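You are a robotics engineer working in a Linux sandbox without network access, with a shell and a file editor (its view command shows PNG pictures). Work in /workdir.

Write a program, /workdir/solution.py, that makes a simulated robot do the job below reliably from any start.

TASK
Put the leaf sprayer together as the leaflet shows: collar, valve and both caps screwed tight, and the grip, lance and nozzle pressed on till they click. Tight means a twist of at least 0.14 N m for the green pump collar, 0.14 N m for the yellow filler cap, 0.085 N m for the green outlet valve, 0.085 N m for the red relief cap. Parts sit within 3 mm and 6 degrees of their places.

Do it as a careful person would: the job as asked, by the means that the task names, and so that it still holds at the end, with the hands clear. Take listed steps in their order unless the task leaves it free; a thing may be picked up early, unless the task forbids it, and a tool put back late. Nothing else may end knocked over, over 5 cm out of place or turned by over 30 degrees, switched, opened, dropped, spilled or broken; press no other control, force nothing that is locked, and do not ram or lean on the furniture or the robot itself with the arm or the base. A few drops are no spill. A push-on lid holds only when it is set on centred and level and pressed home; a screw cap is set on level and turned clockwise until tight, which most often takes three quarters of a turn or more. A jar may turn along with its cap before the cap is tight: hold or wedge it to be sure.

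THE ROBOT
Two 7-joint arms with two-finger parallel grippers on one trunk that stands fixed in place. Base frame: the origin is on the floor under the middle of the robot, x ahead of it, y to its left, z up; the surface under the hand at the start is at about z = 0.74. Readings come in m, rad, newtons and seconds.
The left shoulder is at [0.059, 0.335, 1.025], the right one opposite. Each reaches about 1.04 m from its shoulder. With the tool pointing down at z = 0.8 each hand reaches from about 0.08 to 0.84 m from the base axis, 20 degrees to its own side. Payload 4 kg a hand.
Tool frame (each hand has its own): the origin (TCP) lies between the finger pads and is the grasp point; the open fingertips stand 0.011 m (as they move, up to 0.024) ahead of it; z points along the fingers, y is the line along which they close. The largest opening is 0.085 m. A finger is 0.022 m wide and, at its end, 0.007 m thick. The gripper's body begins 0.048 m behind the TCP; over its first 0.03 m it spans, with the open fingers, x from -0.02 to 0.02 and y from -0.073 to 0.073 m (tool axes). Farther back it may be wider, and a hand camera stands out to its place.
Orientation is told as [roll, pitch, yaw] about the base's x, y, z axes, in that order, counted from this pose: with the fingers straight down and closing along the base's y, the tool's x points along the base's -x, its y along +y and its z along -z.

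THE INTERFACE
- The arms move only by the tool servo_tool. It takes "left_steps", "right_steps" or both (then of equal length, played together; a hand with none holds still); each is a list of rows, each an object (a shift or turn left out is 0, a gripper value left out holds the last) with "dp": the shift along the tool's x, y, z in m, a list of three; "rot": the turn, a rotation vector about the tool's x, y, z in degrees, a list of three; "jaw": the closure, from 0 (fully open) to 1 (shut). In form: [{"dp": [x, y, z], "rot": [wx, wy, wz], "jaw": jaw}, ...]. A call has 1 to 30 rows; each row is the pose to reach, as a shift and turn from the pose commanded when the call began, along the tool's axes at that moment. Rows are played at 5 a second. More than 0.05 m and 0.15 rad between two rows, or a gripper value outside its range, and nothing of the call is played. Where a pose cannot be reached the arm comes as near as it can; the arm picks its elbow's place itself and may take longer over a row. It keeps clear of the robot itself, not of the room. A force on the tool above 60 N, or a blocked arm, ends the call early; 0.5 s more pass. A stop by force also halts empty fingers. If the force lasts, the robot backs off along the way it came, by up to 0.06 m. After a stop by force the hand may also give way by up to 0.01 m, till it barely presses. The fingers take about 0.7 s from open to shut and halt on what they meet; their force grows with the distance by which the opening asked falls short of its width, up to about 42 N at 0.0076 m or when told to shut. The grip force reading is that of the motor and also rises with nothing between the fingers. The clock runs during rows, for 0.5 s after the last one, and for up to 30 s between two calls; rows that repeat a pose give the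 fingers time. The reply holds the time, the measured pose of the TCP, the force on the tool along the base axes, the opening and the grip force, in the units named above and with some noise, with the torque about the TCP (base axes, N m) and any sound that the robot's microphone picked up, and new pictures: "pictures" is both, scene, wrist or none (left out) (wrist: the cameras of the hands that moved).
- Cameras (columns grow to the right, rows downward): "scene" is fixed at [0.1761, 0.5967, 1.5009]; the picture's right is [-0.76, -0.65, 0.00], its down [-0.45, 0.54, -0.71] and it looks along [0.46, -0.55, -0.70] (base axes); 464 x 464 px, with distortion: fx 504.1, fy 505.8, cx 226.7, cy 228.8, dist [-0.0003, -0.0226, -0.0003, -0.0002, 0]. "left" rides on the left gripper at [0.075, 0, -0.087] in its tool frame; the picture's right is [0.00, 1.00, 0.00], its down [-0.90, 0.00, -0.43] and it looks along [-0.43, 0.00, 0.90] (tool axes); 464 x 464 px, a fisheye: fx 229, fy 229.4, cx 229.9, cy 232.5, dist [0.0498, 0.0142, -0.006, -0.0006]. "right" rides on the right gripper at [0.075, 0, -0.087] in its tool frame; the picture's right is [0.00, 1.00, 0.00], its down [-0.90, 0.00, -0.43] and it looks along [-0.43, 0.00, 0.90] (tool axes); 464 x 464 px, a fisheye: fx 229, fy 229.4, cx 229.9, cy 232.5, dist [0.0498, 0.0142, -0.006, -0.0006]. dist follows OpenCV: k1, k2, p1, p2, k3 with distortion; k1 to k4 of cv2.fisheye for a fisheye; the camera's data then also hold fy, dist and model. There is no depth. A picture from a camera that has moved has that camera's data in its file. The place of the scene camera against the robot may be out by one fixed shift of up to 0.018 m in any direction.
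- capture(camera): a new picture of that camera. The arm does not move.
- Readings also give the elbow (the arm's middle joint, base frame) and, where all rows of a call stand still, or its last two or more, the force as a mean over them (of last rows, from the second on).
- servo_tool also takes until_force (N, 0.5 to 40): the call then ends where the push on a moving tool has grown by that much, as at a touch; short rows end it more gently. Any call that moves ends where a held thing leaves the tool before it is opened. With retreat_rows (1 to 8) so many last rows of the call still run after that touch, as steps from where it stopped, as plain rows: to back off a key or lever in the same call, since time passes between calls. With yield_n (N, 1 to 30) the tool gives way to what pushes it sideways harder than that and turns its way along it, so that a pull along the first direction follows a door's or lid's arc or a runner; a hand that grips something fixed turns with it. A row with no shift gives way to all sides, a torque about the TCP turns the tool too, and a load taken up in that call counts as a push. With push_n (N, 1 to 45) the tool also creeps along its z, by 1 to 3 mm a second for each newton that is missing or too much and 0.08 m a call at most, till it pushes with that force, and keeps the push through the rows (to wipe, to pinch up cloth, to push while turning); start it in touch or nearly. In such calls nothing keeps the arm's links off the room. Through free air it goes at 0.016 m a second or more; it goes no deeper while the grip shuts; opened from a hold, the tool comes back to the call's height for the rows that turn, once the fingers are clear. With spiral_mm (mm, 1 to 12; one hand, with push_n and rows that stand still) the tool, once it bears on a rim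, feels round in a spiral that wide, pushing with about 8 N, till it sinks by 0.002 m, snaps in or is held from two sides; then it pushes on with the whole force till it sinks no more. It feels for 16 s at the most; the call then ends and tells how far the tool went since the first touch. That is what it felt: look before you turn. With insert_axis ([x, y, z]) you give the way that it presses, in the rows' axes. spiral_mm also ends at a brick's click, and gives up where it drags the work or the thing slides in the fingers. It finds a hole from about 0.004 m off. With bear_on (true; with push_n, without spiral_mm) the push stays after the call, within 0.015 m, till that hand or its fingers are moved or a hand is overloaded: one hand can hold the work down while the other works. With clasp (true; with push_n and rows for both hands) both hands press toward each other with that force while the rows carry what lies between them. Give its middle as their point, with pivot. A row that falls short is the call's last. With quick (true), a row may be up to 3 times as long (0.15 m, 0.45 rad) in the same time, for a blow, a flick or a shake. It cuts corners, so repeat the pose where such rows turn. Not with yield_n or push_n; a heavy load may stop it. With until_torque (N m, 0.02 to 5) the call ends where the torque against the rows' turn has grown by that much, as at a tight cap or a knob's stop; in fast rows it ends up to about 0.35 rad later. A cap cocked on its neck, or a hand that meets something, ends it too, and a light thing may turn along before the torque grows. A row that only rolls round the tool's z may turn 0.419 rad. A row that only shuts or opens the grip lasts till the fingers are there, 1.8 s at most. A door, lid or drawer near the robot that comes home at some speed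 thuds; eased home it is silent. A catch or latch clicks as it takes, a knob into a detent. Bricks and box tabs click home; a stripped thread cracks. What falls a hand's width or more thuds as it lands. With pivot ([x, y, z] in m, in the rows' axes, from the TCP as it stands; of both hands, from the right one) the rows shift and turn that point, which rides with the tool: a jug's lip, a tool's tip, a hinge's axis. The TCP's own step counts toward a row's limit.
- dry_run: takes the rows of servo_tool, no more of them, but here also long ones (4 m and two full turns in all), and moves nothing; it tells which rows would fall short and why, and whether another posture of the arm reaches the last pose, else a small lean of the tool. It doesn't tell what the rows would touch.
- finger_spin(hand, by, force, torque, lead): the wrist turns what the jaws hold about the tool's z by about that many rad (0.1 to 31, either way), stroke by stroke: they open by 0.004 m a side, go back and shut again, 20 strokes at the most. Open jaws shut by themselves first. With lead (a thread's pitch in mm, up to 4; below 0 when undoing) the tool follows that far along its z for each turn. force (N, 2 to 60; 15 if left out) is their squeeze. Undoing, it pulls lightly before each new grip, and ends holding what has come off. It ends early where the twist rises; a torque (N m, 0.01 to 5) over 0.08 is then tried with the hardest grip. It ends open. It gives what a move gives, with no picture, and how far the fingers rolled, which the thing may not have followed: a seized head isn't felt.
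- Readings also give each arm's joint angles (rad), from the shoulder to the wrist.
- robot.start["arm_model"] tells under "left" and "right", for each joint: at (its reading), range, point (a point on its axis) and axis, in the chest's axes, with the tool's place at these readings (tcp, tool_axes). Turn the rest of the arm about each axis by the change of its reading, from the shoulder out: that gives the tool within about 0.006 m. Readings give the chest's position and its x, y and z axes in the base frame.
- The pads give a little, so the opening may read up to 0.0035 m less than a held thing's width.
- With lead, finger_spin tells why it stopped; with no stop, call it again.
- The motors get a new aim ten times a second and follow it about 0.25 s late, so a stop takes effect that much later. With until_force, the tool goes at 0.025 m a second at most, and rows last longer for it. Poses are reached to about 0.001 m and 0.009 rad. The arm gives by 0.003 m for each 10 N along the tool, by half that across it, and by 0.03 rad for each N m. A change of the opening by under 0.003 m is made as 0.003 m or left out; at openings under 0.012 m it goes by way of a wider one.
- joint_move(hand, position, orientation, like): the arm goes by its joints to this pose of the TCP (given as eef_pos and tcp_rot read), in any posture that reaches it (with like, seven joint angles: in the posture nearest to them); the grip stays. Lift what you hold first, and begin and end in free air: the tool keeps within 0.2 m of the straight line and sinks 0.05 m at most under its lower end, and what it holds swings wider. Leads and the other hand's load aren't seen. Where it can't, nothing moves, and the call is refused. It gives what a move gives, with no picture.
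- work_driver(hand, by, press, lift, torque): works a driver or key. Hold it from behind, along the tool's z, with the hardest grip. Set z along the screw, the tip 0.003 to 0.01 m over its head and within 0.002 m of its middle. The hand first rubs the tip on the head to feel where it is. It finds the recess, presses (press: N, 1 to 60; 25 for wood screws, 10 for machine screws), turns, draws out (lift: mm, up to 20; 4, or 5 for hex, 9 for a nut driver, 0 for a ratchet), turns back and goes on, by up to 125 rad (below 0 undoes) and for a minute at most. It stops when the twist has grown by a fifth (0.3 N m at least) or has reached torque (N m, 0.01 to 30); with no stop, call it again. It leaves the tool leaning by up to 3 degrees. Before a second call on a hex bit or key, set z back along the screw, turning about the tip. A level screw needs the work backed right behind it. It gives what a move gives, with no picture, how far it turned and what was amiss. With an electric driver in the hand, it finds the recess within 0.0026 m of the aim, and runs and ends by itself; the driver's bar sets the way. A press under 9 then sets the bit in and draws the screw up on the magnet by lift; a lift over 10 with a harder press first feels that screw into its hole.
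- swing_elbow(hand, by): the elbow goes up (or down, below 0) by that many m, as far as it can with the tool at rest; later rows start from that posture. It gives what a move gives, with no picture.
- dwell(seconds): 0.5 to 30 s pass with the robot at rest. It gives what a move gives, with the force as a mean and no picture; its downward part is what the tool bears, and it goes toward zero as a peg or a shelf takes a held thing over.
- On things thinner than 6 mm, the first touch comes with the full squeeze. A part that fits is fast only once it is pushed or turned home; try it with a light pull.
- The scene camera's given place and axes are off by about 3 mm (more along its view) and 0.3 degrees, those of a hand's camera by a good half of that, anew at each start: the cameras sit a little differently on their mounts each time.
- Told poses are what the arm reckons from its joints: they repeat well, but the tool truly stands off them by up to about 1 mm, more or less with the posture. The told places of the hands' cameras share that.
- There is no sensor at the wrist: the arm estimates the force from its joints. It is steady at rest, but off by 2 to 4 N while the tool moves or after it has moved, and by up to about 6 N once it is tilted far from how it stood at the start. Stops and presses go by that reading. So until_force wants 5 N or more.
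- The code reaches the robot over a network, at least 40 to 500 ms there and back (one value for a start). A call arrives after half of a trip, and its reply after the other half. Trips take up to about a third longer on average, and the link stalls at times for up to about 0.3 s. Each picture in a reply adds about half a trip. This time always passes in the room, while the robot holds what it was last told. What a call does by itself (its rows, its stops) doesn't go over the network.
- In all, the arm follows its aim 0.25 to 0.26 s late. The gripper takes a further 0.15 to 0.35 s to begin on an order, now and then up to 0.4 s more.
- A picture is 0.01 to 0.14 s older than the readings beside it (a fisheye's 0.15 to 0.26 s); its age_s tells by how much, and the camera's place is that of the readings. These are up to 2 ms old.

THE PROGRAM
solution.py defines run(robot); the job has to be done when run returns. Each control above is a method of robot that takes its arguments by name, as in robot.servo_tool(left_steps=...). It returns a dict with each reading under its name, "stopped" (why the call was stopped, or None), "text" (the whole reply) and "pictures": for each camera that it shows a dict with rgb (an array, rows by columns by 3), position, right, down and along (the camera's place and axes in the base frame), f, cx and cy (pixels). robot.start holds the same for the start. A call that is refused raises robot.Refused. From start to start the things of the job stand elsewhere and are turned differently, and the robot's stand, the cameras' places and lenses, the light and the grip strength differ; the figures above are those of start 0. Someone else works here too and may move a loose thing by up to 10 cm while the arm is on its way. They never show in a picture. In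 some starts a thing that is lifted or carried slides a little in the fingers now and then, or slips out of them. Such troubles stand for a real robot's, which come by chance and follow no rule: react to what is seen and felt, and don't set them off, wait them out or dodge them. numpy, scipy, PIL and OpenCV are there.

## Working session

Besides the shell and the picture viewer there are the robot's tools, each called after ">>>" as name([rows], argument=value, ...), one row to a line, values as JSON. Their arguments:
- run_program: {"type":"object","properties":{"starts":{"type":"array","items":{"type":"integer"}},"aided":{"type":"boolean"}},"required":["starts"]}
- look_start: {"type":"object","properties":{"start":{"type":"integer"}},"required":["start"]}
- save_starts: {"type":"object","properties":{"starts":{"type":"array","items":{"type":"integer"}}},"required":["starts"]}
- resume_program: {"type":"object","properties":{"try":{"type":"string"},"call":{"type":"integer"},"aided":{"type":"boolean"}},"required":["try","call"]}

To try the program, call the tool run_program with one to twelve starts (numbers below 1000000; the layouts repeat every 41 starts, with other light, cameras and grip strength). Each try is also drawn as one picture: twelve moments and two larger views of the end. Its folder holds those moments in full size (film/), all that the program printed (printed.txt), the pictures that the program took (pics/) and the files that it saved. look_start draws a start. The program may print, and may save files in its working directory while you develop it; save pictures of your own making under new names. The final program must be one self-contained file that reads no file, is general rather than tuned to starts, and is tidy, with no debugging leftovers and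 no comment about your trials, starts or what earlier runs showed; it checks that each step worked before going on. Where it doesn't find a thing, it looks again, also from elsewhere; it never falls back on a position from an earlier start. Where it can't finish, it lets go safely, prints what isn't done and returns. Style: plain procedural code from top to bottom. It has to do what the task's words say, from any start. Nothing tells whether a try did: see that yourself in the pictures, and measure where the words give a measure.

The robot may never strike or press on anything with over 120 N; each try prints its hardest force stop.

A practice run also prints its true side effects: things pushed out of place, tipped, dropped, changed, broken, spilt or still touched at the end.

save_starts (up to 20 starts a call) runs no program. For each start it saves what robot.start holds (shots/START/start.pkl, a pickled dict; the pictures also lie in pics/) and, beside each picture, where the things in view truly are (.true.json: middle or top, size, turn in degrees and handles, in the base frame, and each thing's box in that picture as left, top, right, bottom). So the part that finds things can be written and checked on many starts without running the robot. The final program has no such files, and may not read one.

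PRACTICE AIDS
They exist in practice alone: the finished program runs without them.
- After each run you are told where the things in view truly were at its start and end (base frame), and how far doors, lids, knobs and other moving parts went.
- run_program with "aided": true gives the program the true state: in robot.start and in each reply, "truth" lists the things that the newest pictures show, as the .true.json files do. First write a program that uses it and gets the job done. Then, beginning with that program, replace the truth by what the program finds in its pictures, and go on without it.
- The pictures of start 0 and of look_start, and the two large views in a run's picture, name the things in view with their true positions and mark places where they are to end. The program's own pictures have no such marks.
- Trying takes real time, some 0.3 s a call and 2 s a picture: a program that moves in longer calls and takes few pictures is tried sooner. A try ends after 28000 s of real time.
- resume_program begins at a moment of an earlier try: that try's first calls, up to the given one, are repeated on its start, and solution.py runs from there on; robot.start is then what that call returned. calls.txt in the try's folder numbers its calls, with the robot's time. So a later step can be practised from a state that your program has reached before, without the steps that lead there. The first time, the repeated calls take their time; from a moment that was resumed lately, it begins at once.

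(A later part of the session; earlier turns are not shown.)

View /workdir/runs/027_start111/film.png

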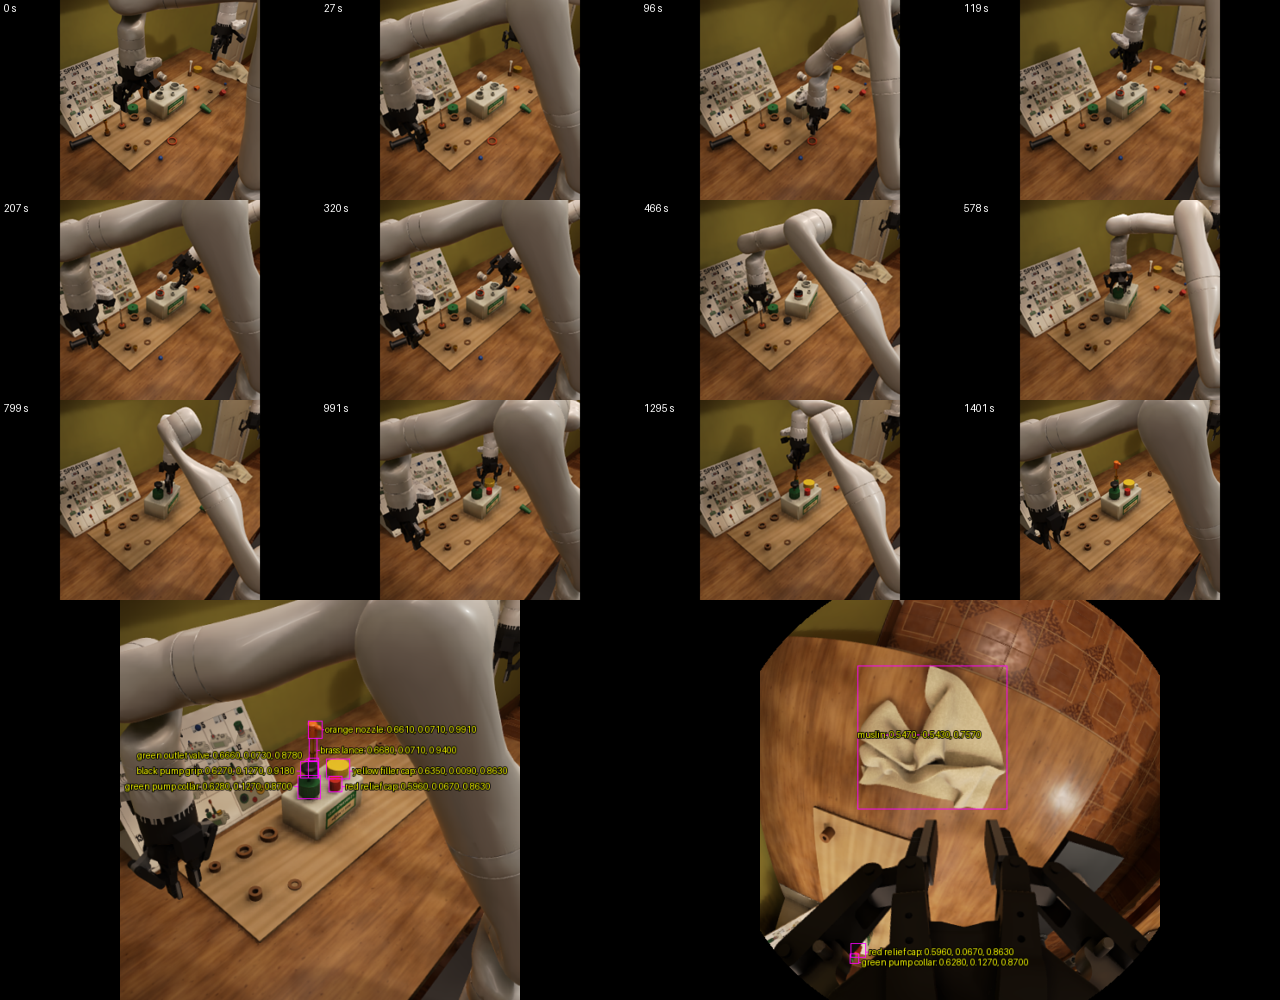

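```bash
cd /workdir; head -150 runs/027_start111/calls.txt | cut -c1-170; ls runs/027_start111/pics | head -120 | tr '\n' ' '; ls runs/027_start111/film
```

```text
1 5.7 s servo_tool
2 10.1 s servo_tool
3 13.6 s servo_tool
4 13.9 s capture
5 17.9 s servo_tool
6 18.3 s capture
7 21.2 s servo_tool
8 21.6 s capture
9 23.9 s servo_tool
10 24.2 s capture
11 26.8 s servo_tool
12 27.2 s capture
13 29.5 s servo_tool
14 29.9 s capture
15 32.6 s servo_tool
16 33.0 s capture
17 37.5 s servo_tool
18 41.9 s servo_tool
19 42.2 s capture
20 46.3 s servo_tool
21 46.7 s capture
22 50.7 s servo_tool
23 51.0 s capture
24 53.2 s servo_tool
25 53.6 s capture
26 56.3 s servo_tool
27 56.8 s capture
28 59.0 s servo_tool
29 59.5 s capture
30 63.0 s servo_tool
31 63.3 s capture
32 95.7 s servo_tool
33 96.1 s capture
34 99.7 s servo_tool
35 101.2 s servo_tool
36 103.0 s servo_tool
37 107.2 s servo_tool
38 107.5 s capture
39 109.8 s servo_tool
40 111.5 s servo_tool
41 113.1 s servo_tool
42 113.5 s capture
43 119.1 s servo_tool
44 119.5 s capture
45 124.8 s servo_tool
46 127.7 s servo_tool
47 128.0 s capture
48 134.4 s servo_tool
49 144.0 s joint_move
50 145.8 s servo_tool
51 146.1 s capture
52 177.9 s servo_tool
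53 183.6 s joint_move
54 184.9 s servo_tool
55 185.2 s capture
56 190.6 s servo_tool
57 190.9 s capture
58 194.7 s servo_tool
59 200.0 s servo_tool
60 200.4 s capture
61 206.8 s servo_tool
62 207.2 s capture
63 239.4 s servo_tool
64 239.7 s capture
65 242.1 s servo_tool
66 242.5 s capture
67 245.0 s servo_tool
68 245.4 s capture
69 250.9 s servo_tool
70 251.3 s capture
71 284.6 s servo_tool
72 284.9 s capture
73 286.7 s servo_tool
74 287.1 s capture
75 292.5 s servo_tool
76 295.4 s servo_tool
77 295.8 s capture
78 303.2 s servo_tool
79 303.6 s capture
80 308.7 s servo_tool
81 309.1 s capture
82 318.5 s servo_tool
83 319.9 s servo_tool
84 320.4 s capture
85 351.1 s servo_tool
86 355.2 s servo_tool
87 358.1 s servo_tool
88 361.4 s servo_tool
89 362.9 s servo_tool
90 366.0 s servo_tool
91 366.4 s capture
92 370.3 s servo_tool
93 370.7 s capture
94 377.7 s servo_tool
95 378.1 s capture
96 381.4 s servo_tool
97 383.1 s servo_tool
98 384.8 s servo_tool
99 386.5 s servo_tool
100 386.9 s capture
101 388.9 s servo_tool
102 389.2 s capture
103 391.2 s servo_tool
104 391.7 s capture
105 394.5 s servo_tool
106 394.9 s capture
107 398.1 s servo_tool
108 399.7 s servo_tool
109 401.3 s servo_tool
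110 401.7 s capture
111 407.7 s servo_tool
112 408.1 s capture
113 412.0 s servo_tool
114 413.9 s servo_tool
115 415.7 s servo_tool
116 421.8 s servo_tool
117 422.2 s capture
118 429.4 s servo_tool
119 430.9 s servo_tool
120 432.5 s servo_tool
121 432.9 s capture
122 440.9 s servo_tool
123 441.3 s capture
124 444.9 s servo_tool
125 446.4 s servo_tool
126 448.1 s servo_tool
127 453.0 s servo_tool
128 453.4 s capture
129 455.9 s servo_tool
130 457.4 s servo_tool
131 459.1 s servo_tool
132 459.5 s capture
133 462.6 s servo_tool
134 463.0 s capture
135 466.3 s servo_tool
136 467.9 s servo_tool
137 469.6 s servo_tool
138 472.9 s servo_tool
139 473.2 s capture
140 476.6 s servo_tool
141 478.2 s servo_tool
142 482.6 s servo_tool
143 484.0 s servo_tool
144 485.7 s servo_tool
145 486.0 s capture
146 490.8 s servo_tool
147 491.2 s capture
148 497.5 s servo_tool
149 501.7 s servo_tool
150 502.1 s capture
000_left.json 000_left.png 000_right.json 000_right.png 000_scene.json 000_scene.png 006_right.json 006_right.png 008_right.json 008_right.png 011_right.json 011_right.png 013_right.json 013_right.png 016_right.json 016_right.png 018_right.json 018_right.png 021_right.json 021_right.png 025_left.json 025_left.png 027_left.json 027_left.png 030_left.json 030_left.png 032_left.json 032_left.png 035_left.json 035_left.png 037_left.json 037_left.png 040_left.json 040_left.png 043_left.json 043_left.png 050_left.json 050_left.png 055_left.json 055_left.png 058_left.json 058_left.png 062_left.json 062_left.png 068_left.json 068_left.png 073_left.json 073_left.png 076_left.json 076_left.png 079_right.json 079_right.png 082_right.json 082_right.png 085_right.json 085_right.png 087_right.json 087_right.png 089_right.json 089_right.png 091_right.json 091_right.png 094_right.json 094_right.png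 096_right.json 096_right.png 099_right.json 099_right.png 102_right.json 102_right.png 104_right.json 104_right.png 108_right.json 108_right.png 116_left.json 116_left.png 119_left.json 119_left.png 121_left.json 121_left.png 126_left.json 126_left.png 128_left.json 128_left.png 131_left.json 131_left.png 133_left.json 133_left.png 137_left.json 137_left.png 139_left.json 139_left.png 145_left.json 145_left.png 149_left.json 149_left.png 152_left.json 152_left.png 157_left.json 157_left.png 161_left.json 161_left.png 163_left.json 163_left.png 169_left.json 169_left.png 175_left.json 175_left.png 178_left.json 178_left.png 181_left.json 181_left.png 183_left.json 183_left.png 189_left.json 189_left.png 193_left.json 193_left.png 196_left.json 196_left.png 00_0s.png
01_27s.png
02_96s.png
03_119s.png
04_207s.png
05_320s.png
06_466s.png
07_578s.png
08_799s.png
09_991s.png
10_1295s.png
11_1401s.png
```

```bash
cd /workdir; cat src/i_steps.py
```

```text
# ---------------------------------------------------------------- handling the parts

def holds(hand, width):
    """Whether the fingers stand as far apart as a part of this width makes them."""
    return -3 < opening(hand) - width < 1.8


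def let_go(hand, extra=8):
    """Opens the fingers a little and backs away."""
    state.held.pop(hand, None)
    set_jaws(hand, opening(hand) + extra)
    glide(hand, backed(state.aim[hand], 45), step=20)


def miss(name, words):
    """Notes that a part was not to be had where it seemed to lie, so that it is looked for anew. Gives the trouble."""
    state.lost[name] = middle(name, state.loose.pop(name))
    state.misses[name].append(state.lost[name])
    return Trouble(words % name)


def take(name, plan):
    """Measures a loose part from nearby, grips it and lifts it."""
    hand, before = plan.hand, state.loose[name]
    travel(hand, backed(before @ plan.grasp, 45), plan.width + plan.extra)
    if not look_closely(name, photograph(hand)):
        raise miss(name, "the %s is not where it was")
    tool = state.loose[name] @ plan.grasp
    far, bent = gap(before @ plan.grasp, tool)
    if far > 8 or bent > 10 or crowding(tool, plan.width, plan.extra, obstacles(name), bold=True) is None:
        raise Trouble("the %s lies otherwise than it seemed" % name)
    if feel(hand, backed(tool, 36), tool) > 2.5:
        glide(hand, backed(tool, 45))
        raise miss(name, "the fingers met something on their way to the %s")
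    set_jaws(hand, 0)
    if not holds(hand, plan.width):
        let_go(hand, max(plan.width + plan.extra - opening(hand), 8))
        raise miss(name, "the fingers missed the %s")
    state.held[hand], state.width, state.misses[name] = (name, inverse(plan.grasp)), plan.width, []
    del state.loose[name]
    glide(hand, shifted(state.aim[hand], 35 * Z), step=15)


def check_hold(hand, margin):
    """Looks how the part sits in the fingers. Gives the picture."""
    picture, name = photograph(hand), state.held[hand][0]
    if not holds(hand, state.width):
        raise Trouble("the %s has slipped" % name)
    look_in_hand(hand, picture, margin)
    return picture


def tool_for(hand, T):
    """The tool's pose that brings the held part to T; a round part may keep its turn about its axis."""
    name, H = state.held[hand]
    return spun_like(name, T, state.aim[hand] @ H) @ inverse(H)


def bring(hand, targets, margin=0.16):
    """Carries the held part to above the best of the targets. Gives the part's pose at that, and a picture."""
    name = state.held[hand][0]
    for _ in range(3):
        place = plan_place(hand, targets)
        if place is None:
            raise Trouble("the %s cannot be set down in this grasp" % name)
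        before = state.held[hand][1]
        travel(hand, shifted(place.tool, place.target.rise * Z))
        picture = check_hold(hand, margin)
        if name == "nozzle" and place.target.final and slant(place.tool) > 60:
            look_at_spout(hand)
        far, bent = gap(inverse(before), inverse(state.held[hand][1]))
        if far < 2.5 and bent < 4:
            break
    return place.target.pose @ turn(Z, place.spin), picture


def set_down(hand, targets):
    """Puts the held part down at one of the targets and looks how it has come to rest."""
    name = state.held[hand][0]
    target = bring(hand, targets)[0]
    feel(hand, tool_for(hand, shifted(target, -Z)), step=2.5)
    state.loose[name] = measured(hand) @ state.held[hand][1]
    let_go(hand)
    state.album = []
    if not look_closely(name, photograph(hand)):
        search_round(name, middle(name, state.loose[name]))


def lay_down(hand, lying):
    """Lowers what a hand holds onto a clear spot till it touches."""
    name = state.held[hand][0]
    place = plan_place(hand, stopovers(name, lying))
    if place is None:
        raise Trouble("the %s cannot be set down in this grasp" % name)
    travel(hand, shifted(place.tool, place.target.rise * Z))
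    feel(hand, shifted(place.tool, -Z))


def put_away(hand):
    """Frees a hand after a mishap: what is still between its fingers is set down first."""
    for lying in (False, True, False, True):
        if opening(hand) < 2 or attempt(lay_down, hand, lying):
            break
    name, H = state.held[hand]
    state.lost[name] = middle(name, measured(hand) @ H)
    let_go(hand)


def push_clear(name):
    """Pushes a part out of a tight spot with the shut fingers."""
    push = plan_push(name)
    if push is None:
        raise miss(name, "no hand can take the %s")
    travel(push.hand, backed(push.start, 45), 0)
    if feel(push.hand, push.start) < 2.5:
        feel(push.hand, push.end)
    glide(push.hand, backed(measured(push.hand), 45))
    state.lost[name] = middle(name, state.loose.pop(name)) + (push.end - push.start)[:3, 3] / 2


def locate(name):
    """Whether it is known where a loose part lies; it is searched for if need be."""
    return name in state.loose or search_round(name, state.lost.get(name, carry(state.board, -150 * X)))


def fetch(name):
    """Takes a part in a grasp that suits its place, setting it down on the way where that is needed. Gives the hand."""
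    for _ in range(4):
        if not locate(name):
            raise Trouble("the %s is not to be seen" % name)
        plan = plan_fetch(name)
        if not plan:
            push_clear(name)
            continue
        take(name, plan)
        if plan.targets[0].final:
            return plan.hand
        set_down(plan.hand, plan.targets)
    raise Trouble("no grasp suits the %s" % name)


# ---------------------------------------------------------------- setting the parts on

def held_height(hand):
    """The height above the tank's bottom of the held part's lower end."""
    return (inverse(state.tank) @ measured(hand) @ state.held[hand][1])[2, 3]


def way_in(name):
    """The poses in the tank's frame by which a part goes onto its neck. The collar first meets the leaning rod."""
    part = PARTS[name]
    low = part["rest"] + (part["drop"] if name == "ball" else -6)
    if name != "collar":
        return [on_neck(name, z) for z in (part["mouth"] + 3, max(part["mouth"] - 5, low), low)]
    rod = carry(state.mounted["plunger"], height("plunger") * Z)
    aside = (rod - on_neck(name, 0)[:3, 3]) * [1, 1, 0]
    return [shifted(on_neck(name, z), share * aside)
            for z, share in ((part["mouth"] + 3, 1), (rod[2] - 24, 1), (rod[2] - 32, 1), (rod[2] - 33, 0), (low, 0))]


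def lower(hand, way, offset):
    """Lowers the held part along what is left of the way till it meets something: slowly where it enters."""
    poses, before = [], state.aim[hand]
    for T in way:
        if T[2, 3] < held_height(hand):
            tool = shifted(tool_for(hand, state.tank @ T), offset)
            poses, before = poses + line(before, tool, 2 if poses and gap(before, tool)[0] < 16 else 4.5), tool
    play(hand, poses, until_force=7)
    return held_height(hand)


def feel_for_hole(hand):
    """Bears lightly on a rim and goes round in a widening spiral. Gives the shift at which the part sank, or None."""
    touch, along = measured(hand), np.sqrt(np.arange(28) / 27)[:, None]
    spiral = 3.2 * along * (np.cos(15 * along) * X + np.sin(15 * along) * Y)
    for shifts in np.split(spiral, 7):
        play(hand, [pushing(hand, shifted(touch, by), 6) for by in shifts])
        if measured(hand)[2, 3] < touch[2, 3] - 2.5:
            return shifts[-2]
    play(hand, [touch])
    return None


def insert(hand, name):
    """Sets the held part on its neck, and feels by how deep it goes whether it is in."""
    part, state.clicked = PARTS[name], False
    lowest, highest = part["rest"] - 4.5, part["rest"] + max(part["drop"], 1) + 2
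    for margin in (0.16, 0.08, 0.04):
        if not track_tank(bring(hand, neck_targets(name), margin)[1]):
            relocate_tank([hand])
            bring(hand, neck_targets(name))
        offset = 0 * X
        for rim in range(3):
            depth = lower(hand, way_in(name), offset)
            if state.clicked or lowest < depth < highest:
                return
            shift = feel_for_hole(hand) if depth > lowest and rim < 2 else None
            if shift is None:
                break
            offset = offset + shift
        glide(hand, shifted(state.aim[hand], max(part["mouth"] + 8 - held_height(hand), 5) * Z))
    if name == "plunger" and depth < lowest:
        take_back("ball")
    raise Trouble("the %s does not come to its seat" % name)


def ease_off(hand):
    """Takes the push off a tool that bears on something."""
    way = line(state.aim[hand], measured(hand), 6)
    play(hand, way + way[-1:])


def press(hand):
    """Pushes straight down from where the tool stands, harder and harder till a click is heard."""
    for newtons in (16, 26, 36):
        if not state.clicked:
            way = line(state.aim[hand], pushing(hand, measured(hand), newtons), 3)
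            play(hand, way + way[-1:] * 2)
    ease_off(hand)
    return state.clicked


def take_back(name):
    """Notes that a part is not on its neck after all."""
    state.lost[name] = middle(name, state.tank @ state.mounted.pop(name))


def sits(name, picture):
    """Looks whether a part sits on its neck: in the picture, and then from the side where that leaves a doubt."""
    pictures = [picture if track_tank(picture) else relocate_tank()]
    top = carry(state.tank @ state.mounted[name], (height(name) - 8) * Z)
    for look in range(3):
        if look:
            pictures += view(top, 55, unlike=pictures, slopes=(45, 180))
        if name == "ball" or name != "plunger" and look_at_seat(name, pictures):
            return True
    return name == "plunger" and look_at_rod(pictures[-2:])


def check_seat(name, picture):
    """A part that was felt to go in, but is not seen on its neck and is found lying about, counts as loose again."""
    if sits(name, picture):
        return
    seat = state.mounted[name]
    take_back(name)
    if search_round(name, state.lost[name]):
        raise Trouble("the %s does not sit right" % name)
    state.mounted[name] = seat


# ---------------------------------------------------------------- screwing

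def wind(hand, tool, axis, degrees, newtons):
    """Bears down on the gripped cap and turns it clockwise. Gives the tool's new pose."""
    goal = pushing(hand, tool, newtons)
    if gap(goal, state.aim[hand])[0] > 2:
        play(hand, line(state.aim[hand], goal, 5) + [goal])
    way = [shifted(swung(tool, axis, -by), -by / 360 * THREAD_LEAD * Z)
           for by in np.linspace(0, degrees, int(np.ceil(degrees / 8)) + 1)[1:]]
    if not play(hand, [pushing(hand, T, newtons) for T in way + way[-1:]]):
        raise Trouble("the hand was stopped as it turned")
    return way[-1]


def tank_follows(hand, axis, degrees):
    """By how many degrees the tank has turned along with a cap."""
    before = state.tank
    turned = [swung(before, axis, -by) for by in np.arange(min(degrees, 8), degrees + 1, 8)]
    if not track_tank(photograph(hand), turned):
        raise Trouble("the tank is not where it was")
    return wrapped(heading(before[:3, 0]) - heading(state.tank[:3, 0]))


def stroke(name, plan, tool):
    """Grips the cap and turns it as far as the hand goes. True if it is tight then.

    The hand bears down meanwhile, so that friction holds the tank against twice the twist that is asked for.
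    The cap is tight where the tank, so held, begins to turn along; that is watched for in small steps.
    """
    part, hand, axis, left = PARTS[name], plan.hand, (tool @ inverse(plan.grasp))[:3, 3], plan.span
    set_jaws(hand, 0)
    try:
        if not holds(hand, part["width"]):
            raise Trouble("the fingers missed the %s" % name)
        while left >= 4:
            degrees = min(left, np.clip(FREE_TURN - state.turned[name], 4, 110))
            tool = wind(hand, tool, axis, degrees, 2 * part["twist"] / TANK_HOLD - TANK_WEIGHT)
            followed = tank_follows(hand, axis, degrees)
            state.turned[name] += degrees - followed
            state.mounted[name][2, 3] = max(part["rest"] - state.turned[name] / 360 * THREAD_LEAD, part["home"])
            if followed > 0.55 * degrees and left < plan.span:
                return True
            left -= degrees
        return False
    finally:
        ease_off(hand)
        set_jaws(hand, part["width"] + 9)
        settle(hand)


def screw(name):
    """Turns a cap clockwise, stroke by stroke, till it is tight."""
    plan = plan_stroke(name)
    if plan is None:
        raise Trouble("no hand can turn the %s" % name)
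    hand = plan.hand

    def first_pose():
        return state.tank @ on_neck(name, state.mounted[name][2, 3]) @ turn(Z, plan.yaw) @ plan.grasp

    travel(hand, backed(first_pose(), 40), PARTS[name]["width"] + 9)
    for count in range(1000 // plan.span + 1):
        expected = first_pose()
        if not track_tank(photograph(hand)) or gap(expected, first_pose())[0] > (3.5 if count else 8):
            raise Trouble("the tank is not where it was")
        tool = first_pose()
        if feel(hand, *[backed(tool, 32)][count:], tool) > 2.5:
            raise Trouble("the fingers met something on their way to the %s" % name)
        if stroke(name, plan, tool):
            state.tight.add(name)
            glide(hand, backed(state.aim[hand], 40))
            return
        end = state.aim[hand]
        axis, back = (end @ inverse(plan.grasp))[:3, 3], (heading(tool[:3, 1]) - heading(end[:3, 1])) % 360
        way = [swung(end, axis, by) for by in np.linspace(0, back, int(back / 8.2) + 2)[1:]]
        play(hand, way + way[-1:])
        settle(hand)
    raise Trouble("the %s does not get tight" % name)


# ---------------------------------------------------------------- the job

def is_pressed(name):
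    return "home" in PARTS[name] and "twist" not in PARTS[name]


def mount(name):
    """One step of the leaflet. A ball that is nowhere to be seen may be in the barrel: the plunger will feel that."""
    part = PARTS[name]
    if name == "ball" and not locate(name):
        state.mounted[name] = on_neck(name, part["rest"])
    if name not in state.mounted:
        hand = fetch(name)
        insert(hand, name)
        if is_pressed(name) and not press(hand):
            raise Trouble("the %s does not click" % name)
        state.mounted[name], state.turned[name] = on_neck(name, part["home" if is_pressed(name) else "rest"]), 0
        if name == "collar":
            state.mounted["plunger"] = on_neck("plunger", PARTS["plunger"]["rest"])
        let_go(hand)
        if not is_pressed(name):
            check_seat(name, photograph(hand))
    if "twist" in part:
        screw(name)


def recover(name):
    """After a step has gone wrong: frees the hands, and looks at the tank and at the loose part under this one."""
    for hand in list(state.held):
        put_away(hand)
    picture = relocate_tank()
    below = [n for n in state.mounted if PARTS[n]["neck"] == PARTS[name]["neck"]]
    covered = name in state.loose and gap(state.loose[name], state.tank @ on_neck(name, PARTS[name]["rest"]))[0] < 12
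    if below and "home" not in PARTS[below[-1]] and not covered:
        check_seat(below[-1], picture)


def begin(robot):
    state.robot, state.reading, state.clicked, state.at_work = robot, robot.start, False, None
    state.aim, state.mount = {hand: measured(hand) for hand in HANDS}, {hand: np.eye(4) for hand in HANDS}
    state.held, state.loose, state.lost, state.mounted, state.turned, state.white = {}, {}, {}, {}, {}, {}
    state.tank, state.board, state.album, state.tight = None, None, [], set()
    state.shunned, state.misses = {hand: [] for hand in HANDS}, {name: [] for name in PARTS}


def to_do():
    return [name for name, part in PARTS.items() if name not in (state.tight if "twist" in part else state.mounted)]


def run(robot):
    begin(robot)
    if attempt(survey) or attempt(survey):
        tries = dict.fromkeys(PARTS, 0)
        while to_do() and tries[to_do()[0]] < 9:
            name = to_do()[0]
            tries[name] += 1
            if attempt(mount, name):
                state.shunned = {hand: [] for hand in HANDS}
            else:
                attempt(recover, name)
    for hand in HANDS:
        attempt(park, hand)
    print("Not done: " + ", ".join(to_do()) if to_do() else "The sprayer is put together.")
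```

```bash
cd /workdir; cat dev/mont.py; python3 - <<'E'
from PIL import Image
import glob
d='runs/027_start111/pics/'
names=['050_left','055_left','058_left','062_left','068_left','073_left','076_left','079_right','082_right']
im=Image.new('RGB',(464*3,464*3))
for i,n in enumerate(names):
    im.paste(Image.open(d+n+'.png'),(464*(i%3),464*(i//3)))
im.save('/tmp/m.png')
names=['085_right','087_right','089_right','091_right','094_right','096_right','099_right','102_right','104_right','108_right','116_left','119_left']
im=Image.new('RGB',(464*4,464*3))
for i,n in enumerate(names):
    im.paste(Image.open(d+n+'.png'),(464*(i%4),464*(i//4)))
im.save('/tmp/m2.png')
E
```

```text
import cv2,numpy as np
def mont(ims,n,path):
    ims=list(ims)
    h=max(i.shape[0] for i in ims);w=max(i.shape[1] for i in ims)
    ims=[cv2.copyMakeBorder(i,0,h-i.shape[0],0,w-i.shape[1],0) for i in ims]
    while len(ims)%n: ims.append(np.zeros_like(ims[0]))
    cv2.imwrite(path,np.vstack([np.hstack(ims[i:i+n]) for i in range(0,len(ims),n)]))
```

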